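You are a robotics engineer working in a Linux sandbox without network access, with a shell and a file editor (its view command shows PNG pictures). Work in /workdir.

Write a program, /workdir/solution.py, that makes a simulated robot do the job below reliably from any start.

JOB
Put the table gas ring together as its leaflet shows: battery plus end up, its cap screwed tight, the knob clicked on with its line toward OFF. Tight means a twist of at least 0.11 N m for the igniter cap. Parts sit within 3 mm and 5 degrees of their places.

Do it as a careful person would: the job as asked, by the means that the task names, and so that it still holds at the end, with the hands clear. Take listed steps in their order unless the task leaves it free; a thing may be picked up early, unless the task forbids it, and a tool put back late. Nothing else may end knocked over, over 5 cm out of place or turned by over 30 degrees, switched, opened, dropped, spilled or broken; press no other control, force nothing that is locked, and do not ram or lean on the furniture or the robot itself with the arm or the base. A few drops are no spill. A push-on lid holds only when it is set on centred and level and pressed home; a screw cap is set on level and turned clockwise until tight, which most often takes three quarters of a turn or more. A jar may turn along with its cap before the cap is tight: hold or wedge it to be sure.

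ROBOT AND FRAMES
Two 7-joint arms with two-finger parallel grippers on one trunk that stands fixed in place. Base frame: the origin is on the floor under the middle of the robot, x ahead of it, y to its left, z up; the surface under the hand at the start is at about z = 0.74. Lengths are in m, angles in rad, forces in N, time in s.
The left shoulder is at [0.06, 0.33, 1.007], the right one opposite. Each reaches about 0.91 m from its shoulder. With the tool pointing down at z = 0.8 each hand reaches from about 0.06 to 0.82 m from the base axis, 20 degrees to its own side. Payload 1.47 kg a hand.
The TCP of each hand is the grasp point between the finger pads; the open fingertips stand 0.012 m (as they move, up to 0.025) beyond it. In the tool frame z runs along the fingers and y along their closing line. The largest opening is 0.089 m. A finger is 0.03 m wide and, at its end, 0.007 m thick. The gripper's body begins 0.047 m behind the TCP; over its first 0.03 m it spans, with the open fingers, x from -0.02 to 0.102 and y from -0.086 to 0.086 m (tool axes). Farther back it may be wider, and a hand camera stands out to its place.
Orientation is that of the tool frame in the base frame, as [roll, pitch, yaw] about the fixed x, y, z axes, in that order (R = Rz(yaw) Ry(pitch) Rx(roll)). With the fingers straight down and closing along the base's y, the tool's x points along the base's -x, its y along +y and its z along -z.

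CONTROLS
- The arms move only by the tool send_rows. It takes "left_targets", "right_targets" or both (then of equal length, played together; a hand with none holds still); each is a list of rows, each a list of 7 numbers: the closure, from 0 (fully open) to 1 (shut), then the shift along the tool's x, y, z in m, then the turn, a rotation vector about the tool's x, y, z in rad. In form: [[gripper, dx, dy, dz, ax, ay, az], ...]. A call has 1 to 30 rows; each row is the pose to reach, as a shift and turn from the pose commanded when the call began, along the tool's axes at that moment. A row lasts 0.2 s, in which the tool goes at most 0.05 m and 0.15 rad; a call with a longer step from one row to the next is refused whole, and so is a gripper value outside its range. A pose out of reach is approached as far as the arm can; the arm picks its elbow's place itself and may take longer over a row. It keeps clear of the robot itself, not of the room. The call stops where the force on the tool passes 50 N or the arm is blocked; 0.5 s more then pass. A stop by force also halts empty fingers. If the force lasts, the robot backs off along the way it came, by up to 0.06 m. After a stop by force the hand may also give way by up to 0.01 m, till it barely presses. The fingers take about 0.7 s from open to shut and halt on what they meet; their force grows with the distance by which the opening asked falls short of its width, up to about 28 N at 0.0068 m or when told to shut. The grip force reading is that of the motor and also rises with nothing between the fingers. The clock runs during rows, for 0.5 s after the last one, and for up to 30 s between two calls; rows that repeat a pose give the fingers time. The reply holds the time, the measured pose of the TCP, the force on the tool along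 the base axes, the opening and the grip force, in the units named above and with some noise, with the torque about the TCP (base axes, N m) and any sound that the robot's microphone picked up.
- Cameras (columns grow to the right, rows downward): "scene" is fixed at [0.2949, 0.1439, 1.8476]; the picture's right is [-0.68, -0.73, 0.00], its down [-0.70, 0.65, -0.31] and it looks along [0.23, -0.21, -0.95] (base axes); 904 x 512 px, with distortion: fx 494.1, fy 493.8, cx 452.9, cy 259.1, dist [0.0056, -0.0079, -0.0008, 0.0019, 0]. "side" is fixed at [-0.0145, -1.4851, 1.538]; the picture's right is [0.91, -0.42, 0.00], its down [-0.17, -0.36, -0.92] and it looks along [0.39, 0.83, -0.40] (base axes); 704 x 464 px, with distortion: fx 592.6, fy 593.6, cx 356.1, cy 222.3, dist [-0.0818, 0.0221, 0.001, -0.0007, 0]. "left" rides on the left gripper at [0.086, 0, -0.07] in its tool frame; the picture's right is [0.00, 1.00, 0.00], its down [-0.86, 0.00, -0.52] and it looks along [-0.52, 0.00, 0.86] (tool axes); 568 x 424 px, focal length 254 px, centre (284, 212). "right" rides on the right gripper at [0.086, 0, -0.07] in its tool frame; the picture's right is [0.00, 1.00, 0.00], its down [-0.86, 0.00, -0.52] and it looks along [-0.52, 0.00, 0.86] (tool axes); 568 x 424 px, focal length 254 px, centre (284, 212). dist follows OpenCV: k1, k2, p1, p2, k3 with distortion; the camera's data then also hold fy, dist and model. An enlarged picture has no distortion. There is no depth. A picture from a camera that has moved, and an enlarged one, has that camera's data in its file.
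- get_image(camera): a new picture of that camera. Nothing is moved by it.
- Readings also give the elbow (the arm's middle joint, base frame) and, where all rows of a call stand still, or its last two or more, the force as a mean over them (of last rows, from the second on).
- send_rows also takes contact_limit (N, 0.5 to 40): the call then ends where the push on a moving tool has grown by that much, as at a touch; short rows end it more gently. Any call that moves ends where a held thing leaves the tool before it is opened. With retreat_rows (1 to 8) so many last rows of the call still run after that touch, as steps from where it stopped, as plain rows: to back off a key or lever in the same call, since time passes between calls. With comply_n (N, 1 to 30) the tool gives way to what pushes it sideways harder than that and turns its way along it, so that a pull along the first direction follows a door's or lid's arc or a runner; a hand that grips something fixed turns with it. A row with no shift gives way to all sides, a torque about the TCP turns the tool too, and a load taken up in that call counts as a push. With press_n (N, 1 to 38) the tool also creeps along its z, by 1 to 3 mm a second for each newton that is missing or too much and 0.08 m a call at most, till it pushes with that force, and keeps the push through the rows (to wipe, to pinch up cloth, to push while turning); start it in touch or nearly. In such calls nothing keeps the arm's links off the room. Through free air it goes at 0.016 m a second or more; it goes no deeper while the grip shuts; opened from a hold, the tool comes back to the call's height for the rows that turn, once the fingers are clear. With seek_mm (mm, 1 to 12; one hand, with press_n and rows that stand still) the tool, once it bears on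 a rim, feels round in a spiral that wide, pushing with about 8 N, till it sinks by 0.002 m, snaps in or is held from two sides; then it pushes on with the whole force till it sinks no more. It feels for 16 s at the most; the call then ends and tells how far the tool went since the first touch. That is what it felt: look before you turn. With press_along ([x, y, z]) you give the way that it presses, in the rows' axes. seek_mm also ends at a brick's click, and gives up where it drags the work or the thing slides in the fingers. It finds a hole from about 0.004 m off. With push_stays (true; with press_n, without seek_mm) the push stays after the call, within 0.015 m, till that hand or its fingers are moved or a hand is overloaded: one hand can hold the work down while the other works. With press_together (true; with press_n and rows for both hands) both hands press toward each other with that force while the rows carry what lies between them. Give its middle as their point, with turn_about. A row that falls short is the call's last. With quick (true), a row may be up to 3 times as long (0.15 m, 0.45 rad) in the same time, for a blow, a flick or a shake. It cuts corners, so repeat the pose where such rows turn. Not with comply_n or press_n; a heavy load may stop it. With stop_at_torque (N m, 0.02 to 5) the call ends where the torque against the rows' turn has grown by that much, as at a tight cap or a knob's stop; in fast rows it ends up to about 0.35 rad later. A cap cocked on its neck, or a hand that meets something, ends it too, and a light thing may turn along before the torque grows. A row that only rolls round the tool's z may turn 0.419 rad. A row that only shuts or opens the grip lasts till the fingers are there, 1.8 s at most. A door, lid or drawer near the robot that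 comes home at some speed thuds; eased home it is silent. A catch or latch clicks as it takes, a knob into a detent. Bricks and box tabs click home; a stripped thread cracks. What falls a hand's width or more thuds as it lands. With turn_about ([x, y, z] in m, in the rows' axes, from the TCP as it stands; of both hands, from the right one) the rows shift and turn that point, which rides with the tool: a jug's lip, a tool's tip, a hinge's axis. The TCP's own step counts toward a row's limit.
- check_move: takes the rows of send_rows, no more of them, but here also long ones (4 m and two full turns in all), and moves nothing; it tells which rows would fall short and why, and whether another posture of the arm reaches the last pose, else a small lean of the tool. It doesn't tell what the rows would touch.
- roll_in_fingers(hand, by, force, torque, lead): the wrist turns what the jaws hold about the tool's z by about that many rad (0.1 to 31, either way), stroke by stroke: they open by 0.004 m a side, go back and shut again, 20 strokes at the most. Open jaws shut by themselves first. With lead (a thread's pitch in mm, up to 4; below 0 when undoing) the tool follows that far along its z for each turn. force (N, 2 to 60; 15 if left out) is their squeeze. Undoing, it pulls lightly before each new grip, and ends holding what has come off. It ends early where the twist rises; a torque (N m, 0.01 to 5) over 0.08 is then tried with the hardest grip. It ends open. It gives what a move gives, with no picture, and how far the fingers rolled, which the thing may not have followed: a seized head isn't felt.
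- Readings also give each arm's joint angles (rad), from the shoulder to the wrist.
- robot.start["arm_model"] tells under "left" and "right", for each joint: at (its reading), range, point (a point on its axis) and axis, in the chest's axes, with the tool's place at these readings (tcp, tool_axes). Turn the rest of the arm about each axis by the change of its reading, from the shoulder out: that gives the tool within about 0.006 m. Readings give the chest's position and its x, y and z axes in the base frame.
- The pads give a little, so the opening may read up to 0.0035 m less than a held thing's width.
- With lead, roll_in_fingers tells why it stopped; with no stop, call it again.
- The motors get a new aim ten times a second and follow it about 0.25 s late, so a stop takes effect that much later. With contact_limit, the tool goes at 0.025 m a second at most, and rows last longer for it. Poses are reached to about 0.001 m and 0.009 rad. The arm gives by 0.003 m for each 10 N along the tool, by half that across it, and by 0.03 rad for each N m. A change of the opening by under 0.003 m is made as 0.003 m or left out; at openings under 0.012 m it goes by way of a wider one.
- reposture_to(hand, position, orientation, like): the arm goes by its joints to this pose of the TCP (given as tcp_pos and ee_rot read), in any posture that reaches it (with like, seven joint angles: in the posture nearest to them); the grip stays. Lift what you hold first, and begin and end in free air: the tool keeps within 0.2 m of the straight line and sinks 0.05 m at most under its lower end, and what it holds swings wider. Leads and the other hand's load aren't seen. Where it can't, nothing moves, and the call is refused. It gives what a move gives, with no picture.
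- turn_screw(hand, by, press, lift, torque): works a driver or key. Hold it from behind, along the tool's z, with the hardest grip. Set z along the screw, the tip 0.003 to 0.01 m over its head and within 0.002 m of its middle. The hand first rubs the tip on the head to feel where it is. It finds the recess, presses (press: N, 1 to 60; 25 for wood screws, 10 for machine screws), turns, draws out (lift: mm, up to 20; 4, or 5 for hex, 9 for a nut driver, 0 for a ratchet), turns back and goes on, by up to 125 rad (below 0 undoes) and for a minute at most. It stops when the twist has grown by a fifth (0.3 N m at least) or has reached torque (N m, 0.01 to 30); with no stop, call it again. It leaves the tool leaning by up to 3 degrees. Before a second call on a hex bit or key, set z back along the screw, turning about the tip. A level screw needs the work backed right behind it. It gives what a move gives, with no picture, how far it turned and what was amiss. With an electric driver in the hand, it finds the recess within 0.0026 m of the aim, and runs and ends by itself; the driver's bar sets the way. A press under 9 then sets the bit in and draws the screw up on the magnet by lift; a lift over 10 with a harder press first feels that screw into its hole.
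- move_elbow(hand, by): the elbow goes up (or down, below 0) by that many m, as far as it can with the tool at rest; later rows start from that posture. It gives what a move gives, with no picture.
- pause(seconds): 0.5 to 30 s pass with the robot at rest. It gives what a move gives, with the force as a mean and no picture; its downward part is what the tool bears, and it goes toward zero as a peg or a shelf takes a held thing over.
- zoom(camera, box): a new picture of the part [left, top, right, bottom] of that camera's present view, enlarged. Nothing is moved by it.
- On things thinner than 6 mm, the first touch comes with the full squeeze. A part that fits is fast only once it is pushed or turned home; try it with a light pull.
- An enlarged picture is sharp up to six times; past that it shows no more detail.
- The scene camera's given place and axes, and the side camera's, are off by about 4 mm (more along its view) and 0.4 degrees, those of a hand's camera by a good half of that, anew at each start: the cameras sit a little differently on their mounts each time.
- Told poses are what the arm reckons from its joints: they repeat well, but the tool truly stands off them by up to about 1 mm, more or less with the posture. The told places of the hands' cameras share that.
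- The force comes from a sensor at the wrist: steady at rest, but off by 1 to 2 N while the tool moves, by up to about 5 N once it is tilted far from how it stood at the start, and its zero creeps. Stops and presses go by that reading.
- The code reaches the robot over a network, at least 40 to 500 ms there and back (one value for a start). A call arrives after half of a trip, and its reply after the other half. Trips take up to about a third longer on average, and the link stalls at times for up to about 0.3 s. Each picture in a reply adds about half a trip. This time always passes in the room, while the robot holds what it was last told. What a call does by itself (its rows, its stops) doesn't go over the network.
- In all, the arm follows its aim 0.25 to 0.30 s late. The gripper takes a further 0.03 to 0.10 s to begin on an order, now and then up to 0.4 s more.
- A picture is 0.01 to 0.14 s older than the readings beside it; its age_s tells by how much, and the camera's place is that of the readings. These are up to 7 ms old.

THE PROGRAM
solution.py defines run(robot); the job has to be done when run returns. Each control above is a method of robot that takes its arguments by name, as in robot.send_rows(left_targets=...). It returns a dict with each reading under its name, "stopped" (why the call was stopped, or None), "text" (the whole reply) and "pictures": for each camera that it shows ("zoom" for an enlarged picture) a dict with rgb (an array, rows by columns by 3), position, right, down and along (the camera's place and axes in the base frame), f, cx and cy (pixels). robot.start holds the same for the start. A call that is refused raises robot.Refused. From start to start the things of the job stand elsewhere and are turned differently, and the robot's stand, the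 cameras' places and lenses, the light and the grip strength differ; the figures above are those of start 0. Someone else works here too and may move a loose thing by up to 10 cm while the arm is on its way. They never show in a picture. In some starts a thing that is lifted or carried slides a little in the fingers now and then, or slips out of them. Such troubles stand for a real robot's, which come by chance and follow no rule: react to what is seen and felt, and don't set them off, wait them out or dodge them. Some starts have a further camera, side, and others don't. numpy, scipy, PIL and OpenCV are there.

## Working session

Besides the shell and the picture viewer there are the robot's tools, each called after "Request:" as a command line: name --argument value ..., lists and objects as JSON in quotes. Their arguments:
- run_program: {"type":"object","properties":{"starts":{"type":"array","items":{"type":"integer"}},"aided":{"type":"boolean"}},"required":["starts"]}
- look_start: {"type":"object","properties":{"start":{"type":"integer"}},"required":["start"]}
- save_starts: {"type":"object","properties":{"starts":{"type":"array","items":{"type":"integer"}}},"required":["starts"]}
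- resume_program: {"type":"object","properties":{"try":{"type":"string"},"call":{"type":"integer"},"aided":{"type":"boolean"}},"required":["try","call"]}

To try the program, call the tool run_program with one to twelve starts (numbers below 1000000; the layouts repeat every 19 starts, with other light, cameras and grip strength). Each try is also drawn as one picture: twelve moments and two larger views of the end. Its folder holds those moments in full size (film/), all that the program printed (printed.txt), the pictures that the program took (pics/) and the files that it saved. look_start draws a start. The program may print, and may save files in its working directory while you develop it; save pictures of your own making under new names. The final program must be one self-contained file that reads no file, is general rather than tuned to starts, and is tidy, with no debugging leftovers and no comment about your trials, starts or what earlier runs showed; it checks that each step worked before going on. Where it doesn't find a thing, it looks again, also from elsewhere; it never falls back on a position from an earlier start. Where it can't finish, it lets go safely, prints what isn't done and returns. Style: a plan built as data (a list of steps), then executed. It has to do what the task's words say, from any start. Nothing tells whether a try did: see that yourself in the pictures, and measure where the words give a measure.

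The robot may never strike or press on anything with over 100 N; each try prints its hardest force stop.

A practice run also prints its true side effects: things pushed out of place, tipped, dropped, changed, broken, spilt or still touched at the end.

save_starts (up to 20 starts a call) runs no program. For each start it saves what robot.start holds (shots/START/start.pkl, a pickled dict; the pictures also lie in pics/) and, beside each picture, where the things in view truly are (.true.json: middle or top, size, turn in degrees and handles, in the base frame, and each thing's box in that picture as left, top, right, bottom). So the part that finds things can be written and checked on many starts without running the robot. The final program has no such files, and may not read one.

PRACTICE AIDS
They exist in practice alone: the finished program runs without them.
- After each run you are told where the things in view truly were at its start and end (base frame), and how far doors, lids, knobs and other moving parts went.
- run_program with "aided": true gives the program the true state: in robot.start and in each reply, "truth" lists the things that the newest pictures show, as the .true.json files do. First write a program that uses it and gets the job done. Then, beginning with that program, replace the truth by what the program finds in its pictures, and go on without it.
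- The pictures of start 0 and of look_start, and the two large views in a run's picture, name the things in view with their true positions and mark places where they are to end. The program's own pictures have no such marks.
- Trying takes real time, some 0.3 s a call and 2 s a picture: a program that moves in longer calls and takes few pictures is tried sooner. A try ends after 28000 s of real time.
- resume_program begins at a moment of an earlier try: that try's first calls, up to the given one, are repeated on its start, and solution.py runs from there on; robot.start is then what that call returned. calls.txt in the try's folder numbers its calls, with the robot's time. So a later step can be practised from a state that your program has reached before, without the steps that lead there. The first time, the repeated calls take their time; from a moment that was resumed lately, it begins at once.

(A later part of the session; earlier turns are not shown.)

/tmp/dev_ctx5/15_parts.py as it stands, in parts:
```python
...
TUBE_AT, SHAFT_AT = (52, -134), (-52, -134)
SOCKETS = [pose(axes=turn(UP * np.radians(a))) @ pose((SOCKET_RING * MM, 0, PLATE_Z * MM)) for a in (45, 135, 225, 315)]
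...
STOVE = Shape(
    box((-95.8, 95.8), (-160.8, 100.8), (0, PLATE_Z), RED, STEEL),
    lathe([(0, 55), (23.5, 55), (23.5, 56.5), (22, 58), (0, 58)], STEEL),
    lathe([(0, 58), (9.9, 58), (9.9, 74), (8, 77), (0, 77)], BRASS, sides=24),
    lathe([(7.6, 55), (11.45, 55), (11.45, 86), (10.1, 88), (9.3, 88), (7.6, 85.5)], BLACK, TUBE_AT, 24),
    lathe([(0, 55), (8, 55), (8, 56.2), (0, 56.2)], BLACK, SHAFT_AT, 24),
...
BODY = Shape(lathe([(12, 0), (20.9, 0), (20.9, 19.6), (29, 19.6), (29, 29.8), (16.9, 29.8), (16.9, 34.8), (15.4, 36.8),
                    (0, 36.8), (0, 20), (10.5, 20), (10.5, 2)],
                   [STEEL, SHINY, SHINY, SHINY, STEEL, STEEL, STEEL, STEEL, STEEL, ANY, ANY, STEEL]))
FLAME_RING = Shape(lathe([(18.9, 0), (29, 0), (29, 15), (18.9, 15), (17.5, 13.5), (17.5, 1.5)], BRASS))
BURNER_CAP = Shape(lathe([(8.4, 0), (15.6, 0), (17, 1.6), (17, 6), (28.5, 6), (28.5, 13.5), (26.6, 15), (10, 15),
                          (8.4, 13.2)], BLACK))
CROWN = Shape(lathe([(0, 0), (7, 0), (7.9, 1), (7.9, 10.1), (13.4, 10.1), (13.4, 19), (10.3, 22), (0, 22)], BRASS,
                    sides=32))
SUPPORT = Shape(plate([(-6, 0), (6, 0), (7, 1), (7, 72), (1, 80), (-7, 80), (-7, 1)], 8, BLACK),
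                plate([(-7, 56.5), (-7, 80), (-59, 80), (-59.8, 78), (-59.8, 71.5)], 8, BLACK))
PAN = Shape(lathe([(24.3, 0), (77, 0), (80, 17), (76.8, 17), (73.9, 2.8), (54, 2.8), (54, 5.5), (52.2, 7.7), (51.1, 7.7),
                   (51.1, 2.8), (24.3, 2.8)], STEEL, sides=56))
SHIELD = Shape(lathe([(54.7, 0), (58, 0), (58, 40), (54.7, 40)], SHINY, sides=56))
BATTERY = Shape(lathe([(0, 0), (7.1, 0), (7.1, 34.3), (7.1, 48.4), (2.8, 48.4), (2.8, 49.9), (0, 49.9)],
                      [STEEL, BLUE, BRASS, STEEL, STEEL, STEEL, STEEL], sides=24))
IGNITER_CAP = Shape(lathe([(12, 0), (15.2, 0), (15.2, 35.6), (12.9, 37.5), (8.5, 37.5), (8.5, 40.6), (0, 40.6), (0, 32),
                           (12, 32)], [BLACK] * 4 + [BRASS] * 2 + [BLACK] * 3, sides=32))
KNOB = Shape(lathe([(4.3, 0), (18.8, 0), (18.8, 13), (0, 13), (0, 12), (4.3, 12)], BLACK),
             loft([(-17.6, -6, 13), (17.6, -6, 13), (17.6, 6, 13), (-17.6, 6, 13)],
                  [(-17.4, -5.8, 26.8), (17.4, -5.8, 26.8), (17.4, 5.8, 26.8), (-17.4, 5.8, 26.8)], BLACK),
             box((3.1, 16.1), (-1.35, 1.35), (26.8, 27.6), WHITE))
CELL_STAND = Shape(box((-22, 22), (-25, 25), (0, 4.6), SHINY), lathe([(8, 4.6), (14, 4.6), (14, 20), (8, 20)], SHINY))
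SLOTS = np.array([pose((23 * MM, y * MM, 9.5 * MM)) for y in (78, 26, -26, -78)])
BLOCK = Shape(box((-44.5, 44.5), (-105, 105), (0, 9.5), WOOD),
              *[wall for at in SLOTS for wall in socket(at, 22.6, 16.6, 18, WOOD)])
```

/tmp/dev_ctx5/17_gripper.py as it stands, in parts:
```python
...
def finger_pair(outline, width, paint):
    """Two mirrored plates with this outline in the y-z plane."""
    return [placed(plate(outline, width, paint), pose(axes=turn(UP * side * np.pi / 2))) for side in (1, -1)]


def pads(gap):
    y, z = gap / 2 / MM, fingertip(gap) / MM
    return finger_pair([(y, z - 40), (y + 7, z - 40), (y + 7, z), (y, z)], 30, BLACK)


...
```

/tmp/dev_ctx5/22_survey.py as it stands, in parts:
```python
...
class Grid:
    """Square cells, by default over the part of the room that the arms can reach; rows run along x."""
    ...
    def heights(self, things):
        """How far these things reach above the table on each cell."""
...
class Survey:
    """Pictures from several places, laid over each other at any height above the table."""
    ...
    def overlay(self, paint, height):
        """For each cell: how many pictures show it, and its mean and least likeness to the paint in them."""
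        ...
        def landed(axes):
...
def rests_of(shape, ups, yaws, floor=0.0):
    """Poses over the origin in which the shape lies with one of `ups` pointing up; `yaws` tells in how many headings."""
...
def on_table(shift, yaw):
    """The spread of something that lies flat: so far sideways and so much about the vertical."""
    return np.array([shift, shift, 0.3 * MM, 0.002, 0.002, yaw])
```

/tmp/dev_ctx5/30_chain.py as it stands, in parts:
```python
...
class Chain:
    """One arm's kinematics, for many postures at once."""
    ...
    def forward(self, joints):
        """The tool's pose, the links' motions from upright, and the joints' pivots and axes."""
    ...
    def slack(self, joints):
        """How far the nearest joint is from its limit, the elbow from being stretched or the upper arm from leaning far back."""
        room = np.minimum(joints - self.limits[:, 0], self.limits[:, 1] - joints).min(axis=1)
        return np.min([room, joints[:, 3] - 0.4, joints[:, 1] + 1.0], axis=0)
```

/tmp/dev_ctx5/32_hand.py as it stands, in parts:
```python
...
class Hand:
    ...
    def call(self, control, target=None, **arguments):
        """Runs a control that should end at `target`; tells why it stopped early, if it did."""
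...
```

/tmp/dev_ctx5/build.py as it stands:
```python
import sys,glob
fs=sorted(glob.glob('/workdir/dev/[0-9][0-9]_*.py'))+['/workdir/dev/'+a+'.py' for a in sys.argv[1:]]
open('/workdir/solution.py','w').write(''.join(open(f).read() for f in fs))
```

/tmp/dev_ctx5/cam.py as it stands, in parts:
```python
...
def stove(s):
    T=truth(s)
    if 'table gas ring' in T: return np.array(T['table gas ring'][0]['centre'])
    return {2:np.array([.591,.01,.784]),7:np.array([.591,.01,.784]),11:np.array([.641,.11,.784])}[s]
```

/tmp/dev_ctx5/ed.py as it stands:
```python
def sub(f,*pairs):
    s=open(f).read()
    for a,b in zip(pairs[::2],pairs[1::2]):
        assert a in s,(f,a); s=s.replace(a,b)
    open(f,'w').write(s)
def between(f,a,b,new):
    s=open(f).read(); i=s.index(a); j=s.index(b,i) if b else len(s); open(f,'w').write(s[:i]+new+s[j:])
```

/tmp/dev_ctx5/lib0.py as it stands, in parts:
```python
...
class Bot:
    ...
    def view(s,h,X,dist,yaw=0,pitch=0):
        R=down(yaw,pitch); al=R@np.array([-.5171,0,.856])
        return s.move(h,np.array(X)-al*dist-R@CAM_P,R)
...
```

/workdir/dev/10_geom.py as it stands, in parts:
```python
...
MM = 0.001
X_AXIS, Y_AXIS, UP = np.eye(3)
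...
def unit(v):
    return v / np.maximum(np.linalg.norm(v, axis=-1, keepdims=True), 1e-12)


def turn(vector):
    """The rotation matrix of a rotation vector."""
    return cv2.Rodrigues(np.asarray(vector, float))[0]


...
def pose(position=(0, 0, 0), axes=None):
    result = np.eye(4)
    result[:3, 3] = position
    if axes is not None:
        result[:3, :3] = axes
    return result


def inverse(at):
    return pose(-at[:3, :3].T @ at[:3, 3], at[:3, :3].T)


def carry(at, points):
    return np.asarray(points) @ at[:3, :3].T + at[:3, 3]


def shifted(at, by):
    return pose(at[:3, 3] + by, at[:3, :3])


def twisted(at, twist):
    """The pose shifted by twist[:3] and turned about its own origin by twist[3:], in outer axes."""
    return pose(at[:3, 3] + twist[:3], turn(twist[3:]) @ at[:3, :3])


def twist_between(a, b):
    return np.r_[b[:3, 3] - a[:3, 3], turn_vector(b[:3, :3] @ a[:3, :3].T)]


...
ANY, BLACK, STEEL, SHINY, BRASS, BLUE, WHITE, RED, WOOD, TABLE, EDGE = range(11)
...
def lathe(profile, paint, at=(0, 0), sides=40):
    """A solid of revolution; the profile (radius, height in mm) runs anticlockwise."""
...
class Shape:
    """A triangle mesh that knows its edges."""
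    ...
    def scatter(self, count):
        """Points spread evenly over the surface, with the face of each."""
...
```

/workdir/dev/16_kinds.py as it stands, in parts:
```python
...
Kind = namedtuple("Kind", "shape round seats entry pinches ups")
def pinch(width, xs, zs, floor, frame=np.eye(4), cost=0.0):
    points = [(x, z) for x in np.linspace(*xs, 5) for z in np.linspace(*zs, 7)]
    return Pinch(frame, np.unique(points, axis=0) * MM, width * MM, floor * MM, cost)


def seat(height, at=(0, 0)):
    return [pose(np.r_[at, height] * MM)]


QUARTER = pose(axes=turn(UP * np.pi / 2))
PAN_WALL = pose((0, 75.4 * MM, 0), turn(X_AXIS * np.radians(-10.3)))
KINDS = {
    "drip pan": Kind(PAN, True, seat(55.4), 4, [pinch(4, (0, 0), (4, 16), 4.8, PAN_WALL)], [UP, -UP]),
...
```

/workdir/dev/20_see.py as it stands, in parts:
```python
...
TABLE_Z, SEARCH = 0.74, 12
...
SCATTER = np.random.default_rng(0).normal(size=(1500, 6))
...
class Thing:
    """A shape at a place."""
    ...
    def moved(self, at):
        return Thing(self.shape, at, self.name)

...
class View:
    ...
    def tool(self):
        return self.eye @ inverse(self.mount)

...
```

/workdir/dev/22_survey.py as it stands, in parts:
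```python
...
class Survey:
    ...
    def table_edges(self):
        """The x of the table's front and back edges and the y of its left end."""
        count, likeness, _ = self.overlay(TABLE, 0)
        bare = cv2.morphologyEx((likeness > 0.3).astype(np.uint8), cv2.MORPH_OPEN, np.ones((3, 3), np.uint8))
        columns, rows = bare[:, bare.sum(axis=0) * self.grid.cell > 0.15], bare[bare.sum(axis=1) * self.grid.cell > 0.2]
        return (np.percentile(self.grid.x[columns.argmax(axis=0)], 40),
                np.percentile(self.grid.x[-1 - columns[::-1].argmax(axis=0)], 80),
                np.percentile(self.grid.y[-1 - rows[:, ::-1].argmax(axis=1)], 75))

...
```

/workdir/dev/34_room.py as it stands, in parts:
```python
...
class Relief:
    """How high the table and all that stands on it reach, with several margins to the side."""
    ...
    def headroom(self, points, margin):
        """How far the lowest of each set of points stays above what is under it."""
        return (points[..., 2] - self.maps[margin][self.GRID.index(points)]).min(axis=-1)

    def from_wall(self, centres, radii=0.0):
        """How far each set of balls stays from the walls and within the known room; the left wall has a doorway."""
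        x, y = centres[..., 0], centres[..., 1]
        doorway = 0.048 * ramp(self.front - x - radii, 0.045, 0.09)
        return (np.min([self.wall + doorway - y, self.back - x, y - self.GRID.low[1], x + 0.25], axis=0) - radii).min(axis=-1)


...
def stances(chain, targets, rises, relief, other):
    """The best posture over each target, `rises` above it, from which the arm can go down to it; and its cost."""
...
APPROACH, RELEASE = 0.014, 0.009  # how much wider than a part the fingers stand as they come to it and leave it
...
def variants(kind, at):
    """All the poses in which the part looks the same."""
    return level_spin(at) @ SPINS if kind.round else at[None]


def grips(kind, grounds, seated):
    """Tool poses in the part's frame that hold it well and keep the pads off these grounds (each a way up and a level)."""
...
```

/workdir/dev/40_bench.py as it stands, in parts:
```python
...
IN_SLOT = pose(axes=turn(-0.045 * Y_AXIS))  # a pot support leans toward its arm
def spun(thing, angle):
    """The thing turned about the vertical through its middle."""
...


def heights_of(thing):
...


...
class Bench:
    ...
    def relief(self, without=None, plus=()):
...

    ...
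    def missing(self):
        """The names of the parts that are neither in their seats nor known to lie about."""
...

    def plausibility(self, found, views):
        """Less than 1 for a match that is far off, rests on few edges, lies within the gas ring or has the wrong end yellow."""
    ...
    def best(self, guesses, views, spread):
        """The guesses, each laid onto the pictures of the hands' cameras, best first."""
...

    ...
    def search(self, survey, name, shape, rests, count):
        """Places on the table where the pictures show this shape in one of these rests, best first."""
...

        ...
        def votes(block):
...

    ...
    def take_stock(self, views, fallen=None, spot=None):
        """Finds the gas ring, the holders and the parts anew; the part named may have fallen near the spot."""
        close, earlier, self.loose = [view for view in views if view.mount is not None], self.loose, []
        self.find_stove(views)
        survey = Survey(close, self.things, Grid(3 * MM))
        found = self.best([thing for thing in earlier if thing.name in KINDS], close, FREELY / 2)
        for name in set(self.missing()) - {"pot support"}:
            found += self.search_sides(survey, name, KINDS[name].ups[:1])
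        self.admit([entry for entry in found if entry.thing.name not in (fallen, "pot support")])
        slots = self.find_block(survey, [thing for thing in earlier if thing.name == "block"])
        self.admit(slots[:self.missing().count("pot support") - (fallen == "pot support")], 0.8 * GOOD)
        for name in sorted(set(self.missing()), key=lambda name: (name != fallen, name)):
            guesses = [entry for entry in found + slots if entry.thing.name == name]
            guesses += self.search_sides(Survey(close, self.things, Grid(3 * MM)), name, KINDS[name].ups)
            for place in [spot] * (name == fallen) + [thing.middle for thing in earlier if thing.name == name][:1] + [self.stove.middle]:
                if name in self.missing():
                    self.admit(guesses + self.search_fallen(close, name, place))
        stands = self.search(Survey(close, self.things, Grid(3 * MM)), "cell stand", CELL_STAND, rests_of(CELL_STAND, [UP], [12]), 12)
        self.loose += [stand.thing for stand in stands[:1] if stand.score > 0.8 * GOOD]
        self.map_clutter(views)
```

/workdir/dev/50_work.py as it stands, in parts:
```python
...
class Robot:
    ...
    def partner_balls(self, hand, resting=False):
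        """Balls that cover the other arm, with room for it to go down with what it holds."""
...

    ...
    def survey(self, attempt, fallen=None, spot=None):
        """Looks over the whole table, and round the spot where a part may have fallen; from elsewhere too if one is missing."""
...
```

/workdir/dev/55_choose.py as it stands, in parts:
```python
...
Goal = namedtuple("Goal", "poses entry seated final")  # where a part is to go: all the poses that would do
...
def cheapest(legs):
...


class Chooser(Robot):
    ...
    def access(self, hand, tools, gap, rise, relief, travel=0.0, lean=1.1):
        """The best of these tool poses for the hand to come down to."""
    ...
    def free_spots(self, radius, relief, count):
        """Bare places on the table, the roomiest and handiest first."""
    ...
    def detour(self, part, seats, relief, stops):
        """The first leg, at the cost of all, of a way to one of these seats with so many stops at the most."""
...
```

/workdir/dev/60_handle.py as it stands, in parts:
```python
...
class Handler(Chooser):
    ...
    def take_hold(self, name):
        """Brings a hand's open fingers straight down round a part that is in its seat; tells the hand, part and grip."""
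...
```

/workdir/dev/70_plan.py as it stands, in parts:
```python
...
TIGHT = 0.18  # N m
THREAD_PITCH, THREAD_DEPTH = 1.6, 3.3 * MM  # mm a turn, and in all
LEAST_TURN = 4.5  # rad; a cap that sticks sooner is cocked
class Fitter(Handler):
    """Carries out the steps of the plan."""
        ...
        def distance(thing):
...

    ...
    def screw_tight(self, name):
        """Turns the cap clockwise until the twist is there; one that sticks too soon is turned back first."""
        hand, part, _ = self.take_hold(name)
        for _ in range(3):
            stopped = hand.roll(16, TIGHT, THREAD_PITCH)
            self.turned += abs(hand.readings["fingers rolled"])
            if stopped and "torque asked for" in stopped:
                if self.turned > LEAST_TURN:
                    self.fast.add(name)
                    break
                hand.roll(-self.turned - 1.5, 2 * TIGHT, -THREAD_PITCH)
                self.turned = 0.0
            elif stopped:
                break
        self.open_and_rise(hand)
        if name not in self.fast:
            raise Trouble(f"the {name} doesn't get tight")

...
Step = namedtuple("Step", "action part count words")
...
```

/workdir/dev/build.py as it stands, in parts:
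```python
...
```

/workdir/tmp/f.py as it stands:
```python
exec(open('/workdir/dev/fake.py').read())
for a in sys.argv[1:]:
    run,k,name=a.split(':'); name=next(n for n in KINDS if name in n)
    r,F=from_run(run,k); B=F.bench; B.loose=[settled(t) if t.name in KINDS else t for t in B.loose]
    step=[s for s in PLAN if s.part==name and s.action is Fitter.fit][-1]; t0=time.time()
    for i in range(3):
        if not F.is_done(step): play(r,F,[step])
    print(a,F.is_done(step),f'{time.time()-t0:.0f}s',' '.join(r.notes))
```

```bash
cd /workdir && cat dev/10_geom.py dev/30_chain.py; python3 dev/build.py; awk 'length>120{n++} length>130{m++} END{print n,m,NR}' solution.py; python3 -m pyflakes solution.py 2>&1 | head; python3 - <<'E'
import ast,re,collections
s=open('/workdir/solution.py').read(); t=ast.parse(s)
names=collections.Counter(re.findall(r'[A-Za-z_]\w*',s))
for n in ast.walk(t):
    if isinstance(n,(ast.FunctionDef,ast.ClassDef)) and names[n.name]<2: print('unused',n.name)
    if isinstance(n,ast.Name) and isinstance(n.ctx,ast.Store) and names[n.id]<2: print('unused var',n.id)
    if isinstance(n,ast.Attribute) and isinstance(n.ctx,ast.Store) and names[n.attr]<2: print('unused attr',n.attr)
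    if isinstance(n,ast.FunctionDef):
        loads={x.id for x in ast.walk(n) if isinstance(x,ast.Name) and isinstance(x.ctx,ast.Load)}
        st={x.id for x in ast.walk(n) if isinstance(x,ast.Name) and isinstance(x.ctx,ast.Store)}|{a.arg for a in n.args.args}
        if st-loads-{'_','self'}: print(n.name,st-loads-{'_','self'})
E
```

```text
"""Puts a table gas ring together with two arms, guided by the hand cameras."""
from collections import namedtuple
from functools import lru_cache
from itertools import product

import cv2
import numpy as np
from scipy.spatial import cKDTree
from scipy.spatial.transform import Rotation

MM = 0.001
X_AXIS, Y_AXIS, UP = np.eye(3)


# ---------------------------------------------------------------- poses

def unit(v):
    return v / np.maximum(np.linalg.norm(v, axis=-1, keepdims=True), 1e-12)


def turn(vector):
    """The rotation matrix of a rotation vector."""
    return cv2.Rodrigues(np.asarray(vector, float))[0]


def turn_vector(matrix):
    return Rotation.from_matrix(matrix).as_rotvec()


def pose(position=(0, 0, 0), axes=None):
    result = np.eye(4)
    result[:3, 3] = position
    if axes is not None:
        result[:3, :3] = axes
    return result


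def inverse(at):
    return pose(-at[:3, :3].T @ at[:3, 3], at[:3, :3].T)


def carry(at, points):
    return np.asarray(points) @ at[:3, :3].T + at[:3, 3]


def shifted(at, by):
    return pose(at[:3, 3] + by, at[:3, :3])


def twisted(at, twist):
    """The pose shifted by twist[:3] and turned about its own origin by twist[3:], in outer axes."""
    return pose(at[:3, 3] + twist[:3], turn(twist[3:]) @ at[:3, :3])


def twist_between(a, b):
    return np.r_[b[:3, 3] - a[:3, 3], turn_vector(b[:3, :3] @ a[:3, :3].T)]


def heading(vector):
    return float(np.arctan2(vector[1], vector[0]))


def wrap(angle):
    return (angle + np.pi) % (2 * np.pi) - np.pi


# ---------------------------------------------------------------- shapes

ANY, BLACK, STEEL, SHINY, BRASS, BLUE, WHITE, RED, WOOD, TABLE, EDGE = range(11)
Solid = namedtuple("Solid", "points faces paint")


def lathe(profile, paint, at=(0, 0), sides=40):
    """A solid of revolution; the profile (radius, height in mm) runs anticlockwise."""
    angle = np.arange(sides) * 2 * np.pi / sides
    points = [(at[0] + r * np.cos(a), at[1] + r * np.sin(a), z) for r, z in profile for a in angle]
    paints = np.broadcast_to(paint, len(profile))
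    faces, painted = [], []
    for i in range(len(profile)):
        j = (i + 1) % len(profile)
        for k in range(sides):
            a, b, c, d = i * sides + k, i * sides + (k + 1) % sides, j * sides + (k + 1) % sides, j * sides + k
            faces += [(a, b, c), (a, c, d)]
            painted += [paints[i]] * 2
    return Solid(np.array(points) * MM, np.array(faces), np.array(painted))


def loft(lower, upper, paint, top_paint=None):
    """A solid between two convex outlines (mm), anticlockwise as seen from the upper one."""
    n = len(lower)
    faces = [(0, k + 1, k) for k in range(1, n - 1)] + [(n, n + k, n + k + 1) for k in range(1, n - 1)]
    for k in range(n):
        faces += [(k, (k + 1) % n, n + (k + 1) % n), (k, n + (k + 1) % n, n + k)]
    painted = np.full(len(faces), paint)
    painted[n - 2:2 * n - 4] = top_paint or paint
    return Solid(np.vstack([lower, upper]) * MM, np.array(faces), painted)


def box(x, y, z, paint, top_paint=None):
    corners = [(x[0], y[0]), (x[1], y[0]), (x[1], y[1]), (x[0], y[1])]
    return loft([(a, b, z[0]) for a, b in corners], [(a, b, z[1]) for a, b in corners], paint, top_paint)


def plate(outline, thickness, paint):
    """A convex outline in the x-z plane (mm, anticlockwise with z up), thickened along y."""
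    half = thickness / 2
    return loft([(x, half, z) for x, z in outline], [(x, -half, z) for x, z in outline], paint)


def placed(solid, at):
    return solid._replace(points=carry(at, solid.points))


class Shape:
    """A triangle mesh that knows its edges."""

    def __init__(self, *solids):
        starts = np.cumsum([0] + [len(s.points) for s in solids])
        points = np.vstack([s.points for s in solids])
        faces = np.vstack([s.faces + start for s, start in zip(solids, starts)])
        paint = np.concatenate([s.paint for s in solids])
        corners = points[faces]
        normal = np.cross(corners[:, 1] - corners[:, 0], corners[:, 2] - corners[:, 0])
        area = np.linalg.norm(normal, axis=1) / 2
        keep = area > 1e-12
        self.points, self.faces, self.paint = points, faces[keep], paint[keep]
        self.normal, self.area, self.corners = unit(normal[keep]), area[keep], corners[keep]
        owners = {}
        for index, face in enumerate(self.faces):
            for k in range(3):
                owners.setdefault(tuple(sorted((face[k], face[k - 1]))), []).append(index)
        table = np.array([(*ends, *pair) for ends, pair in owners.items() if len(pair) == 2])
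        bend = np.sum(self.normal[table[:, 2]] * self.normal[table[:, 3]], axis=1)
        two_paints = self.paint[table[:, 2]] != self.paint[table[:, 3]]
        keep = (bend < 0.9999) | two_paints
        self.edges, self.sides = table[keep, :2], table[keep, 2:]
        self.crease = ((bend < 0.85) | two_paints)[keep]
        self.middle = (points.min(axis=0) + points.max(axis=0)) / 2
        self.radius = np.linalg.norm(points - self.middle, axis=1).max()

    def along_creases(self, spacing):
        """Points along the sharp edges, at most `spacing` apart."""
        ends = self.points[self.edges[self.crease]]
        counts = np.ceil(np.linalg.norm(ends[:, 1] - ends[:, 0], axis=1) / spacing).astype(int)
        return np.concatenate([np.linspace(a, b, n + 1) for (a, b), n in zip(ends, counts)])

    def scatter(self, count):
        """Points spread evenly over the surface, with the face of each."""
        k = np.arange(count)
        face = np.searchsorted(np.cumsum(self.area), (k + 0.5) / count * self.area.sum())
        a, b = (k * 0.7548777) % 1, (k * 0.5698403) % 1
        a, b = np.where(a + b > 1, 1 - a, a), np.where(a + b > 1, 1 - b, b)
        c = self.corners[face]
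        return c[:, 0] + a[:, None] * (c[:, 1] - c[:, 0]) + b[:, None] * (c[:, 2] - c[:, 0]), face


# ---------------------------------------------------------------- kinematics

def skews(v):
    result = np.zeros(v.shape + (3,))
    result[..., [2, 0, 1], [1, 2, 0]] = v
    result[..., [1, 2, 0], [2, 0, 1]] = -v
    return result


class Chain:
    """One arm's kinematics, for many postures at once."""

    # Balls that cover the links of the upright left arm: link, place from the shoulder, radius.
    BALLS = np.array([
        (2, 0.0, 0.0, 0.2, 0.052), (2, 0.053, 0.0, 0.293, 0.055), (3, 0.053, 0.085, 0.293, 0.05),
        (3, -0.025, 0.072, 0.36, 0.05), (3, -0.025, 0.0, 0.37, 0.052), (3, -0.025, 0.0, 0.46, 0.05),
        (4, -0.025, 0.04, 0.52, 0.036), (4, -0.025, 0.068, 0.57, 0.034), (4, -0.025, 0.066, 0.635, 0.044),
        (5, -0.025, 0.03, 0.635, 0.045), (5, -0.025, -0.015, 0.635, 0.047), (5, -0.101, 0.0, 0.625, 0.047),
        (5, -0.101, 0.0, 0.68, 0.045), (5, -0.101, 0.0, 0.73, 0.043)])

    def __init__(self, model, chest):
        self.limits = np.array(model["range"])
        self.pivots = carry(chest, model["point"])
        self.axes = unit(np.array(model["axis"])) @ chest[:3, :3].T
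        self.tool = chest @ pose(model["tcp"], Rotation.from_matrix(np.transpose(model["tool_axes"])).as_matrix())
        tool, _, pivots, axes = self.forward(-np.array([model["at"]]))
        self.tool, self.pivots, self.axes = tool[0], pivots[0], axes[0]
        self.shoulder = self.pivots[0]
        self.side = np.sign(self.shoulder[1])
        self.ball_places = self.BALLS[:, 1:4] * (1, self.side, 1) + self.shoulder

    def forward(self, joints):
        """The tool's pose, the links' motions from upright, and the joints' pivots and axes."""
        cross = skews(self.axes)
        spin = (np.eye(3) + np.sin(joints)[..., None, None] * cross
                + (1 - np.cos(joints))[..., None, None] * (cross @ cross))
        links = np.zeros(joints.shape + (4, 4))
        links[..., :3, :3], links[..., 3, 3] = spin, 1
        links[..., :3, 3] = self.pivots - np.einsum("njab,jb->nja", spin, self.pivots)
        for j in range(1, 7):
            links[:, j] = links[:, j - 1] @ links[:, j]
        pivots = np.einsum("njab,jb->nja", links[..., :3, :3], self.pivots) + links[..., :3, 3]
        return links[:, 6] @ self.tool, links, pivots, np.einsum("njab,jb->nja", links[..., :3, :3], self.axes)

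    def balls(self, links):
        own = links[:, self.BALLS[:, 0].astype(int)]
        return np.einsum("njab,jb->nja", own[..., :3, :3], self.ball_places) + own[..., :3, 3]

    def solve(self, joints, targets, rounds, keep_elbow=False):
        """Goes from these postures to the targets by the least joint motion; tells which arrive."""
        joints = np.array(joints, float)
        for _ in range(rounds):
            tool, _, pivots, axes = self.forward(joints)
            error = np.c_[targets[:, :3, 3] - tool[:, :3, 3],
                          0.3 * turn_vector(targets[:, :3, :3] @ tool[:, :3, :3].transpose(0, 2, 1))]
            lever = np.concatenate([np.cross(axes, tool[:, None, :3, 3] - pivots), 0.3 * axes], axis=2)
            if keep_elbow:
                lever[:, 2] = 0
            weights = np.linalg.solve(lever.transpose(0, 2, 1) @ lever + 2e-5 * np.eye(6), error[..., None])
            step = (lever @ weights)[..., 0]
            joints += step / np.maximum(1, np.abs(step).max(axis=1, keepdims=True) / 0.5)
        return joints, np.linalg.norm(error, axis=1) < 5e-4

    def postures(self, targets, elbow):
        """Elbow-up postures for the targets with the upper arm's twist given; tells which are valid."""
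        wrist = targets[:, :3, 3] - 0.24 * targets[:, :3, 2] - self.shoulder
        bearing = np.arctan2(wrist[:, 1], wrist[:, 0]) * self.axes[0, 2]
        joints = np.tile([0, 0.1, 0, 1.9, 0, 1.1, 0.0], (len(targets), 1))
        joints[:, 0], joints[:, 2] = bearing - elbow * 0.9, elbow
        rest = self.forward(joints)[0][:, :3, :3].transpose(0, 2, 1) @ targets[:, :3, :3]
        joints[:, 6] = np.arctan2(rest[:, 1, 0] - rest[:, 0, 1], rest[:, 0, 0] + rest[:, 1, 1]) * self.axes[6, 2]
        joints, arrived = self.solve(joints, targets, 16, keep_elbow=True)
        joints = wrap(joints)
        return joints, arrived & (self.slack(joints) > 0)

    def slack(self, joints):
        """How far the nearest joint is from its limit, the elbow from being stretched or the upper arm from leaning far back."""
        room = np.minimum(joints - self.limits[:, 0], self.limits[:, 1] - joints).min(axis=1)
        return np.min([room, joints[:, 3] - 0.4, joints[:, 1] + 1.0], axis=0)
65 13 1985
python3.13: No module named pyflakes
unused twisted
table_edges {'count'}
screw_tight {'part'}
unused var THREAD_DEPTH
```

```bash
cd /workdir && awk 'length>120{print FILENAME":"FNR": "$0}' dev/[0-9][0-9]_*.py | sed 's/^dev\///; s/: \+/: /' | cut -c1-185
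```

```text
15_parts.py:35: PAN = Shape(lathe([(24.3, 0), (77, 0), (80, 17), (76.8, 17), (73.9, 2.8), (54, 2.8), (54, 5.5), (52.2, 7.7), (51.1, 7.7),
16_kinds.py:22: "burner body": Kind(BODY, True, seat(60.5), 17, [pinch(58, (0, 0), (20, 29.5), 8)], [UP, -UP, unit([19.6, 0, 8.1]), X_AXIS]),
16_kinds.py:25: "crown": Kind(CROWN, True, seat(104.5), 10, [pinch(26.8, (0, 0), (10.5, 19), 11.7)], [UP, -UP, X_AXIS, unit([9.1, 0, 5.5])]),
16_kinds.py:26: "wind shield": Kind(SHIELD, True, seat(58.4), 5, [pinch(4, (0, 0), (25, 39), 10, pose((0, 56 * MM, 0)))], [UP, X_AXIS]),
16_kinds.py:29: *[pinch(66.8, (face, 4 * face), (71, 74), 40, shifted(QUARTER, -26.4 * MM * X_AXIS), 2) for face in (-1, 1)],
16_kinds.py:33: "igniter cap": Kind(IGNITER_CAP, True, seat(78, TUBE_AT), 10, [pinch(30.4, (0, 0), (16, 33), 2)], [X_AXIS, UP, -UP]),
16_kinds.py:35: [pinch(12, (-10, 10), (18, 26), 16.5), pinch(37.6, (0, 0), (2, 12), 2, QUARTER, 1.5)], [UP, Y_AXIS, -Y_AXIS, X_AXIS, -X_AXIS, unit([0, 13.8, -13]), unit([0, -13.8, -13])
17_gripper.py:30: + finger_pair([(10, -85), (wing - 10, -90), (wing, -80), (wing, z - 65), (y + 20, z - 48), (y + 1, z - 48)], 24,
20_see.py:108: near = np.flatnonzero(np.linalg.norm(np.cross(unit(rays), carry(local, shape.middle)), axis=1) < shape.radius)
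20_see.py:127: low = np.concatenate([(thing.shape.paint != BLACK) & (thing.name is not None) for thing in things]) & see_over
20_see.py:181: places = np.arange(-SEARCH, SEARCH + 1) + np.clip((before - after) / (2 * (before - 2 * here + after) - 1e-9), -0.5, 0.5)
22_survey.py:76: hidden, likeness = (cv2.warpPerspective(image, warp, self.grid.shape[::-1], borderValue=1, flags=mode | cv2.WARP_INVERSE_MAP)
22_survey.py:89: beside = (cKDTree(carry(rest, shape.scatter(3000)[0])[:, :2]).query(halo[:, :2])[0] > 4 * MM) & (halo_paint != ANY)
22_survey.py:96: score += self.cache[paint, level, pad][pad + i:, pad + j:][:score.shape[0], :score.shape[1]] * (gain / len(points))
22_survey.py:105: found += [(score[i, j], shifted(rest, (self.grid.x[i], self.grid.y[j], TABLE_Z))) for i, j in zip(rows, columns)]
22_survey.py:114: groups = [(body[::2], body_paint[::2], 1), (halo[::3], halo_paint[::3], -1), (creases, EDGE, 1.5), (halo[1::3], EDGE, -1)]
22_survey.py:132: score = gains @ volume.take(offsets[:, None] + cells + np.round(lift / cell).astype(np.int32) * rows * columns, mode="clip")
22_survey.py:138: found += [landed(turn(0.1 * nudge[:3]) @ at[:3, :3]) for at in distinct(shape, found, count) for nudge in SCATTER[:30]]
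22_survey.py:164: """Poses over the origin in which the shape lies with one of `ups` pointing up; `yaws` tells in how many headings."""
30_chain.py:79: """How far the nearest joint is from its limit, the elbow from being stretched or the upper arm from leaning far back."""
32_hand.py:16: self.chain = Chain(readings["arm_model"][side], pose(readings["chest position"], np.transpose(readings["chest axes"])))
32_hand.py:64: count = int(np.clip(np.ceil(max(np.linalg.norm(twist[:3]) / pace, np.linalg.norm(twist[3:]) / 0.08)), 1, 30 - rest))
32_hand.py:89: return self.call("reposture_to", target, hand=self.side, position=target[:3, 3].tolist(), like=joints.tolist(),
34_room.py:33: return (np.min([self.wall + doorway - y, self.back - x, y - self.GRID.low[1], x + 0.25], axis=0) - radii).min(axis=-1)
34_room.py:51: (np.linalg.norm(centres[:, :, None] - others, axis=3) - radii[:, None] - other_radii).min(axis=(1, 2)) - 0.01],
34_room.py:85: swung = chain.forward((vias[1:] + vias[:-1]) / 2)[0][:, 2, 3] - (straight[1:, 2, 3] + straight[:-1, 2, 3]) / 2
34_room.py:124: return (along > least).all() and heights.min() > heights[[0, -1]].min() - 0.04 and chain.slack(b[None])[0] > 0.03
34_room.py:140: """Tool axes with the fingers down; at yaw 0 the camera is on the robot's side, and pitch leans them away from it."""
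34_room.py:157: """Tool poses in the part's frame that hold it well and keep the pads off these grounds (each a way up and a level)."""
34_room.py:189: tight, near, wide = (relief.headroom(points, margin) < 0.7 * MM for margin in (Relief.TIGHT, Relief.NEAR, Relief.WIDE))
34_room.py:202: for side, tip in product(np.arange(x.min() - 0.008, x.max() + 0.008, step), deepest - step * np.arange(0, 6, 1.5)):
40_bench.py:22: """The part laid flat on the table or the gas ring's top where it nearly lies so, and at any rate not in the table."""
40_bench.py:53: """The match close to where the thing is expected, unless one farther off, or lower by one of `sags`, is clearly better."""
40_bench.py:86: if not any(part.name == name and np.linalg.norm(part.at[:3, 3] - at[:3, 3]) < 0.02 for part in self.fitted)]
40_bench.py:94: """Less than 1 for a match that is far off, rests on few edges, lies within the gas ring or has the wrong end yellow."""
40_bench.py:109: found.append(entry if guess.shape is STOVE else entry._replace(score=entry.score * self.plausibility(entry, close)))
40_bench.py:196: """Finds the drying block, by the pot supports in it or where it was; gives matches for supports in its slots."""
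40_bench.py:197: rests = [pose(axes=turn(UP * yaw)) @ pose(SLOTS[0][2, 3] * UP) @ IN_SLOT for yaw in np.radians(np.arange(0, 360, 10))]
40_bench.py:202: return [next((entry for entry in standing if np.linalg.norm(twist_between(entry.thing.at, at) * (1, 1, 1, 0, 0, 0.05)) < 0.015),
40_bench.py:213: guesses = [Thing(BLOCK, entry.thing.at @ inverse(slot @ IN_SLOT), "block") for entry in standing for slot in SLOTS]
40_bench.py:215: found = max(self.best(guesses, survey.views, on_table(MM, 0.02)), key=lambda entry: 1.5 * entry.score + votes(entry.thing), default=None)
40_bench.py:236: for place in [spot] * (name == fallen) + [thing.middle for thing in earlier if thing.name == name][:1] + [self.stove.middle]:
40_bench.py:239: stands = self.search(Survey(close, self.things, Grid(3 * MM)), "cell stand", CELL_STAND, rests_of(CELL_STAND, [UP], [12]), 12)
50_work.py:39: joints, cost = stances(hand.chain, targets, np.zeros(len(targets)), self.bench.relief(), self.partner_balls(hand))
50_work.py:74: passing = np.linalg.norm(lines[:, 6:, None] - centres[:len(Chain.BALLS) + 2], axis=3) - radii[:len(Chain.BALLS) + 2]
50_work.py:120: """Looks over the whole table, and round the spot where a part may have fallen; from elsewhere too if one is missing."""
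55_choose.py:27: joints, stance_cost = stances(hand.chain, tools, np.full(len(tools), rise), relief, self.partner_balls(hand, True))
55_choose.py:39: grounds = [(at[2, :3], level - at[2, 3]) for at, level in ((sources[0], heights_of(part).min()), (goals[0].poses[0], TABLE_Z))]
55_choose.py:46: cost += self.access(hand, goal.poses @ grip.tool, grip.width + RELEASE, goal.entry + 0.035, relief).cost
55_choose.py:61: merit = np.where(room > 0.01, 3 * np.minimum(room, 0.06) - np.hypot(grid.x[:, None] - 0.45, 0.5 * grid.y), -np.inf)
55_choose.py:72: rests, spots = rests_of(kind.shape, [up], [1 if upright else 8], lift), self.free_spots(kind.shape.radius, relief, 4 if upright else 2)
55_choose.py:73: return [Goal(variants(kind, shifted(rest, spot))[:None if upright else 1], 0.0, False, False) for spot in spots for rest in rests]
55_choose.py:102: """The next leg for a part of this name: for a fallen pot support first, else to the seat that is hardest to reach."""
55_choose.py:107: leg = cheapest(self.detour(part, seats, reliefs[part], 1) for part in parts if len(parts) > 1 and part.at[2, 2] < 0.9)
55_choose.py:122: goals = [Goal(np.array([spun(part.moved(at), yaw).at for yaw in np.arange(0, 6.2, 0.8)]), 0.0, False, False) for at in places]
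60_handle.py:10: BETWEEN_PADS = np.array([1, 0.1, 1, 0.05, 1, 0.05])  # what is gripped across its middle stays centred and square to the pads
60_handle.py:107: if np.linalg.norm(twist_between(hand.aim @ hand.held.at, wanted) * (1, 1, 0.5, 0.05, 0.05, 0.05)) < 1.5 * MM:
60_handle.py:172: """Sets the held part down on a bare place, on one of the sides that it can lie on, or else the way up that it is."""
60_handle.py:176: poses = [at for rest in rests_of(kind.shape, [up], [1 if kind.round and abs(up[2]) == 1 else 12]) for spot in spots
60_handle.py:184: """Brings a hand's open fingers straight down round a part that is in its seat; tells the hand, part and grip."""
60_handle.py:188: options = [(self.access(hand, variants(kind, part.at) @ grip.tool, grip.width + APPROACH, 0.05, relief, 0.1), hand, grip)
60_handle.py:190: take, hand, grip = min(options, key=lambda option: option[0].cost + option[2].cost + 0.5 * (option[1] is not self.worker))
70_plan.py:38: near = [thing for thing in self.bench.loose if thing.name in KINDS and distance(thing) < thing.shape.radius + 0.07]
70_plan.py:135: *[Step(Fitter.fit, "pot support", count, f"stand pot support {count} in a socket, arm inward") for count in (1, 2, 3, 4)],
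70_plan.py:147: """Works through the plan; after any trouble it empties the hands, looks at everything anew and goes on from there."""
```

```bash
cd /workdir && rm -rf /tmp/dev_ctx7 && cp -r dev /tmp/dev_ctx7 && python3 - <<'E'
exec(open('dev/ed.py').read())
R={
'15_parts':{(35,36):'''PAN = Shape(lathe([(24.3, 0), (77, 0), (80, 17), (76.8, 17), (73.9, 2.8), (54, 2.8), (54, 5.5), (52.2, 7.7),
                   (51.1, 7.7), (51.1, 2.8), (24.3, 2.8)], STEEL, sides=56))'''},
'17_gripper':{(28,31):'''knuckle = [(10, -85), (wing - 10, -90), (wing, -80), (wing, z - 65), (y + 20, z - 48), (y + 1, z - 48)]
return (finger_pair([(y + 6, z - 42), (y + 14.5, z - 42), (y + 14.5, z - 10), (y + 6, z - 10)], 16, BLACK)
        + finger_pair([(y + 1, z - 58), (y + 20, z - 58), (y + 20, z - 40), (y + 1, z - 40)], 24, BLACK)
        + finger_pair(knuckle, 24, BLACK))'''},
'20_see':{108:'''passing = np.linalg.norm(np.cross(unit(rays), carry(local, shape.middle)), axis=1)
near = np.flatnonzero(passing < shape.radius)''',
127:'''low = see_over & np.concatenate([(each.shape.paint != BLACK) & (each.name is not None) for each in things])''',
181:'''peak = np.clip((before - after) / (2 * (before - 2 * here + after) - 1e-9), -0.5, 0.5)
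places = np.arange(-SEARCH, SEARCH + 1) + peak'''},
'22_survey':{(76,77):'''hidden, likeness = (
    cv2.warpPerspective(image, warp, self.grid.shape[::-1], borderValue=1, flags=cv2.WARP_INVERSE_MAP | way)
    for image, way in ((cover, cv2.INTER_NEAREST), (view.paints[paint], cv2.INTER_LINEAR)))''',
89:'''footprint = cKDTree(carry(rest, shape.scatter(3000)[0])[:, :2])
beside = (footprint.query(halo[:, :2])[0] > 4 * MM) & (halo_paint != ANY)''',
96:'''likeness = self.cache[paint, level, pad][pad + i:, pad + j:]
score += likeness[:score.shape[0], :score.shape[1]] * (gain / len(points))''',
105:'''found += [(score[i, j], shifted(rest, (self.grid.x[i], self.grid.y[j], TABLE_Z)))
          for i, j in zip(rows, columns)]''',
114:'''groups = [(body[::2], body_paint[::2], 1), (halo[::3], halo_paint[::3], -1),
          (creases, EDGE, 1.5), (halo[1::3], EDGE, -1)]''',
132:'''lifted = cells + np.round(lift / cell).astype(np.int32) * rows * columns
score = gains @ volume.take(offsets[:, None] + lifted, mode="clip")''',
138:'''found += [landed(turn(0.1 * nudge[:3]) @ at[:3, :3])
          for at in distinct(shape, found, count) for nudge in SCATTER[:30]]''',
164:'''"""Poses over the origin in which the shape lies with one of `ups` pointing up, in as many headings as `yaws`."""'''},
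'30_chain':{79:'''"""How far the joints are from their limits, the elbow from straight and the upper arm from leaning far back."""'''},
'32_hand':{16:'''chest = pose(readings["chest position"], np.transpose(readings["chest axes"]))
self.chain = Chain(readings["arm_model"][side], chest)''',
64:'''needed = max(np.linalg.norm(twist[:3]) / pace, np.linalg.norm(twist[3:]) / 0.08)
count = int(np.clip(np.ceil(needed), 1, 30 - rest))''',
(89,90):'''return self.call("reposture_to", target, hand=self.side, position=target[:3, 3].tolist(),
                 orientation=Rotation.from_matrix(target[:3, :3]).as_euler("xyz").tolist(),
                 like=joints.tolist())'''},
'34_room':{33:'''gaps = np.min([self.wall + doorway - y, self.back - x, y - self.GRID.low[1], x + 0.25], axis=0)
return (gaps - radii).min(axis=-1)''',
(49,52):'''headroom = relief.headroom(centres[:, :links] - np.outer(radii[:links], UP), Relief.ARM)
apart = np.linalg.norm(centres[:, :, None] - others, axis=3) - radii[:, None] - other_radii
return np.min([relief.from_wall(centres, radii), headroom + 0.015, apart.min(axis=(1, 2)) - 0.01], axis=0)''',
85:'''midway = chain.forward((vias[1:] + vias[:-1]) / 2)[0]
swung = midway[:, 2, 3] - (straight[1:, 2, 3] + straight[:-1, 2, 3]) / 2''',
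124:'''sinks = heights.min() <= heights[[0, -1]].min() - 0.04
return (along > least).all() and not sinks and chain.slack(b[None])[0] > 0.03''',
140:'''"""Tool axes with the fingers down; at yaw 0 the camera is on the robot's side, and pitch leans them away."""''',
157:'''"""Tool poses in the part's frame that hold it well and keep the pads off these grounds (a way up and a level)."""''',
189:'''tight, near, wide = (relief.headroom(points, margin) < 0.7 * MM
                     for margin in (Relief.TIGHT, Relief.NEAR, Relief.WIDE))''',
202:'''sides = np.arange(x.min() - 0.008, x.max() + 0.008, step)
for side, tip in product(sides, deepest - step * np.arange(0, 6, 1.5)):'''},
'40_bench':{22:'''"""The part laid flat on the table or the gas ring where it nearly lies so, and at any rate not in the table."""''',
53:'''"""The match close to where the thing is expected, unless one farther off or lower by a sag is clearly better."""''',
(85,86):'''taken = [part.at[:3, 3] for part in self.fitted if part.name == name]
return [at for at in (self.stove.at @ seat for seat in KINDS[name].seats)
        if all(np.linalg.norm(place - at[:3, 3]) >= 0.02 for place in taken)]''',
94:'''"""Low for a match that is far off, rests on few edges, lies within the gas ring or has the wrong end yellow."""''',
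109:'''factor = 1 if guess.shape is STOVE else self.plausibility(entry, close)
found.append(entry._replace(score=entry.score * factor))''',
196:'''"""Finds the drying block, by the pot supports in it or where it was; gives matches for those in its slots."""''',
197:'''rests = [pose(SLOTS[0][2, 3] * UP, turn(UP * yaw)) @ IN_SLOT for yaw in np.radians(np.arange(0, 360, 10))]''',
(201,203):'''def stands_at(entry, at):
    return np.linalg.norm(twist_between(entry.thing.at, at) * (1, 1, 1, 0, 0, 0.05)) < 0.015

def tenants(block):
    return [next((entry for entry in standing if stands_at(entry, at)), None) for at in block.at @ SLOTS]''',
213:'''guesses = [Thing(BLOCK, entry.thing.at @ inverse(slot @ IN_SLOT), "block")
           for entry in standing for slot in SLOTS]''',
215:'''found = max(self.best(guesses, survey.views, on_table(MM, 0.02)),
            key=lambda entry: 1.5 * entry.score + votes(entry.thing), default=None)''',
236:'''last_places = [thing.middle for thing in earlier if thing.name == name][:1]
for place in [spot] * (name == fallen) + last_places + [self.stove.middle]:''',
239:'''survey = Survey(close, self.things, Grid(3 * MM))
stands = self.search(survey, "cell stand", CELL_STAND, rests_of(CELL_STAND, [UP], [12]), 12)'''},
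'50_work':{39:'''relief = self.bench.relief()
joints, cost = stances(hand.chain, targets, np.zeros(len(targets)), relief, self.partner_balls(hand))''',
74:'''opaque = len(Chain.BALLS) + 2
passing = np.linalg.norm(lines[:, 6:, None] - centres[:opaque], axis=3) - radii[:opaque]''',
120:'''"""Looks over the table and round the spot where a part may have fallen; from elsewhere if one is missing."""'''},
'55_choose':{27:'''other = self.partner_balls(hand, True)
joints, stance_cost = stances(hand.chain, tools, np.full(len(tools), rise), relief, other)''',
39:'''grounds = [(at[2, :3], level - at[2, 3])
           for at, level in ((sources[0], heights_of(part).min()), (goals[0].poses[0], TABLE_Z))]''',
46:'''tools = goal.poses @ grip.tool
cost += self.access(hand, tools, grip.width + RELEASE, goal.entry + 0.035, relief).cost''',
61:'''remote = np.hypot(grid.x[:, None] - 0.45, 0.5 * grid.y)
merit = np.where(room > 0.01, 3 * np.minimum(room, 0.06) - remote, -np.inf)''',
72:'''rests = rests_of(kind.shape, [up], [1 if upright else 8], lift)''',
73:'''return [Goal(variants(kind, shifted(rest, spot))[:None if upright else 1], 0.0, False, False)
        for spot in self.free_spots(kind.shape.radius, relief, 4 if upright else 2) for rest in rests]''',
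102:'''"""The next leg for a part of this name: a fallen pot support first, else to the seat hardest to reach."""''',
107:'''fallen = [part for part in parts if len(parts) > 1 and part.at[2, 2] < 0.9]
leg = cheapest(self.detour(part, seats, reliefs[part], 1) for part in fallen)''',
122:'''goals = [Goal(np.array([spun(part.moved(at), yaw).at for yaw in np.arange(0, 6.2, 0.8)]), 0.0, False, False)
         for at in places]'''},
'60_handle':{10:'''# What is gripped across its middle stays centred and square to the pads.
BETWEEN_PADS = np.array([1, 0.1, 1, 0.05, 1, 0.05])''',
107:'''off = twist_between(hand.aim @ hand.held.at, wanted)
if np.linalg.norm(off * (1, 1, 0.5, 0.05, 0.05, 0.05)) < 1.5 * MM:''',
172:'''"""Sets the held part down on a bare place, on a side that it can lie on, or else the way up that it is."""''',
(176,177):'''rests = rests_of(kind.shape, [up], [1 if kind.round and abs(up[2]) == 1 else 12])
poses = [at for rest in rests for spot in spots for at in variants(kind, shifted(rest, spot))]''',
184:'''"""Brings a hand's open fingers straight down round a part in its seat; tells the hand, part and grip."""''',
(187,190):'''relief, poses = self.bench.relief(part), variants(kind, part.at)
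options = [(self.access(hand, poses @ grip.tool, grip.width + APPROACH, 0.05, relief, 0.1), hand, grip)
           for grip in grips(kind, [], True) if grip.tool[2, 2] < -0.999 for hand in self.hands]
costs = [take.cost + grip.cost + 0.5 * (hand is not self.worker) for take, hand, grip in options]
take, hand, grip = options[np.argmin(costs)]'''},
'70_plan':{38:'''near = [thing for thing in self.bench.loose
        if thing.name in KINDS and distance(thing) < thing.shape.radius + 0.07]''',
135:'''*[Step(Fitter.fit, "pot support", count, f"stand pot support {count} in a socket, arm inward")
  for count in (1, 2, 3, 4)],''',
147:'''"""Works through the plan; after any trouble it empties the hands, looks at everything anew and goes on."""'''}}
for f,reps in R.items():
    f=f'dev/{f}.py'; L=open(f).read().split('\n')
    for k in sorted(reps,key=lambda k:-(k if isinstance(k,int) else k[0])):
        a,b=(k,k) if isinstance(k,int) else k; ind=L[a-1][:len(L[a-1])-len(L[a-1].lstrip())]
        L[a-1:b]=[ind+x if x else x for x in reps[k].split('\n')]
    open(f,'w').write('\n'.join(L))
between('dev/16_kinds.py','KINDS = {',None,'''SUPPORT_PINCHES = [
    pinch(8, (-24, 0), (65, 78), 25),
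    *[pinch(66.8, (face, 4 * face), (71, 74), 40, shifted(QUARTER, -26.4 * MM * X_AXIS), 2) for face in (-1, 1)],
    *[pinch(14, (face, 4 * face), (35, 38), 25, QUARTER, 2) for face in (-1, 1)]]
KINDS = {
    "drip pan": Kind(PAN, True, seat(55.4), 4, [pinch(4, (0, 0), (4, 16), 4.8, PAN_WALL)], [UP, -UP]),
    "burner body": Kind(BODY, True, seat(60.5), 17, [pinch(58, (0, 0), (20, 29.5), 8)],
                        [UP, -UP, unit([19.6, 0, 8.1]), X_AXIS]),
    "flame ring": Kind(FLAME_RING, True, seat(90.4), 7, [pinch(58, (0, 0), (1, 14.5), 2)], [UP, X_AXIS]),
    "black cap": Kind(BURNER_CAP, True, seat(99.5), 6, [pinch(57, (0, 0), (6, 13.5), 7.6)], [UP, -UP, X_AXIS]),
    "crown": Kind(CROWN, True, seat(104.5), 10, [pinch(26.8, (0, 0), (10.5, 19), 11.7)],
                  [UP, -UP, X_AXIS, unit([9.1, 0, 5.5])]),
    "wind shield": Kind(SHIELD, True, seat(58.4), 5, [pinch(4, (0, 0), (25, 39), 10, pose((0, 56 * MM, 0)))],
                        [UP, X_AXIS]),
    "pot support": Kind(SUPPORT, False, SOCKETS, 18, SUPPORT_PINCHES, [unit([71.5, 0, 53.8]), Y_AXIS, -Y_AXIS, -UP]),
    "battery": Kind(BATTERY, True, seat(55.8, TUBE_AT), 33, [pinch(14.2, (0, 0), (37, 48), 35)], [UP, -UP, X_AXIS]),
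    "igniter cap": Kind(IGNITER_CAP, True, seat(78, TUBE_AT), 10, [pinch(30.4, (0, 0), (16, 33), 2)],
                        [X_AXIS, UP, -UP]),
    "knob": Kind(KNOB, False, seat(59, SHAFT_AT), 10,
                 [pinch(12, (-10, 10), (18, 26), 16.5), pinch(37.6, (0, 0), (2, 12), 2, QUARTER, 1.5)],
                 [UP, Y_AXIS, -Y_AXIS, X_AXIS, -X_AXIS, unit([0, 13.8, -13]), unit([0, -13.8, -13]), -UP]),
}
''')
between('dev/10_geom.py','def twisted(','def twist_between','')
sub('dev/22_survey.py','count, likeness, _ = self.overlay(TABLE, 0)','likeness = self.overlay(TABLE, 0)[1]')
sub('dev/70_plan.py','THREAD_PITCH, THREAD_DEPTH = 1.6, 3.3 * MM  # mm a turn, and in all','THREAD_PITCH = 1.6  # mm a turn','hand, part, _ = self.take_hold(name)','hand = self.take_hold(name)[0]')
E
grep -ln "twisted(" dev/*.py tmp/*.py; awk 'length>120{print FILENAME":"FNR": "length}' dev/[0-9][0-9]_*.py; for f in 15_parts 17_gripper 22_survey 32_hand 34_room 40_bench 60_handle; do diff <(cat /tmp/dev_ctx7/$f.py) dev/$f.py | grep '^<' | awk 'length<=122' | cut -c1-110; done
```

```text
<                    (51.1, 2.8), (24.3, 2.8)], STEEL, sides=56))
<                           BLACK))
<                                 for image, mode in ((cover, cv2.INTER_NEAREST), (view.paints[paint], cv2.INT
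<         count, likeness, _ = self.overlay(TABLE, 0)
<                              orientation=Rotation.from_matrix(target[:3, :3]).as_euler("xyz").tolist())
<     return np.min([relief.from_wall(centres, radii),
<                    relief.headroom(centres[:, :links] - np.outer(radii[:links], UP), Relief.ARM) + 0.015,
<                   axis=0)
<                          None) for at in block.at @ SLOTS]
<                      for at in variants(kind, shifted(rest, spot))]
<         relief = self.bench.relief(part)
```

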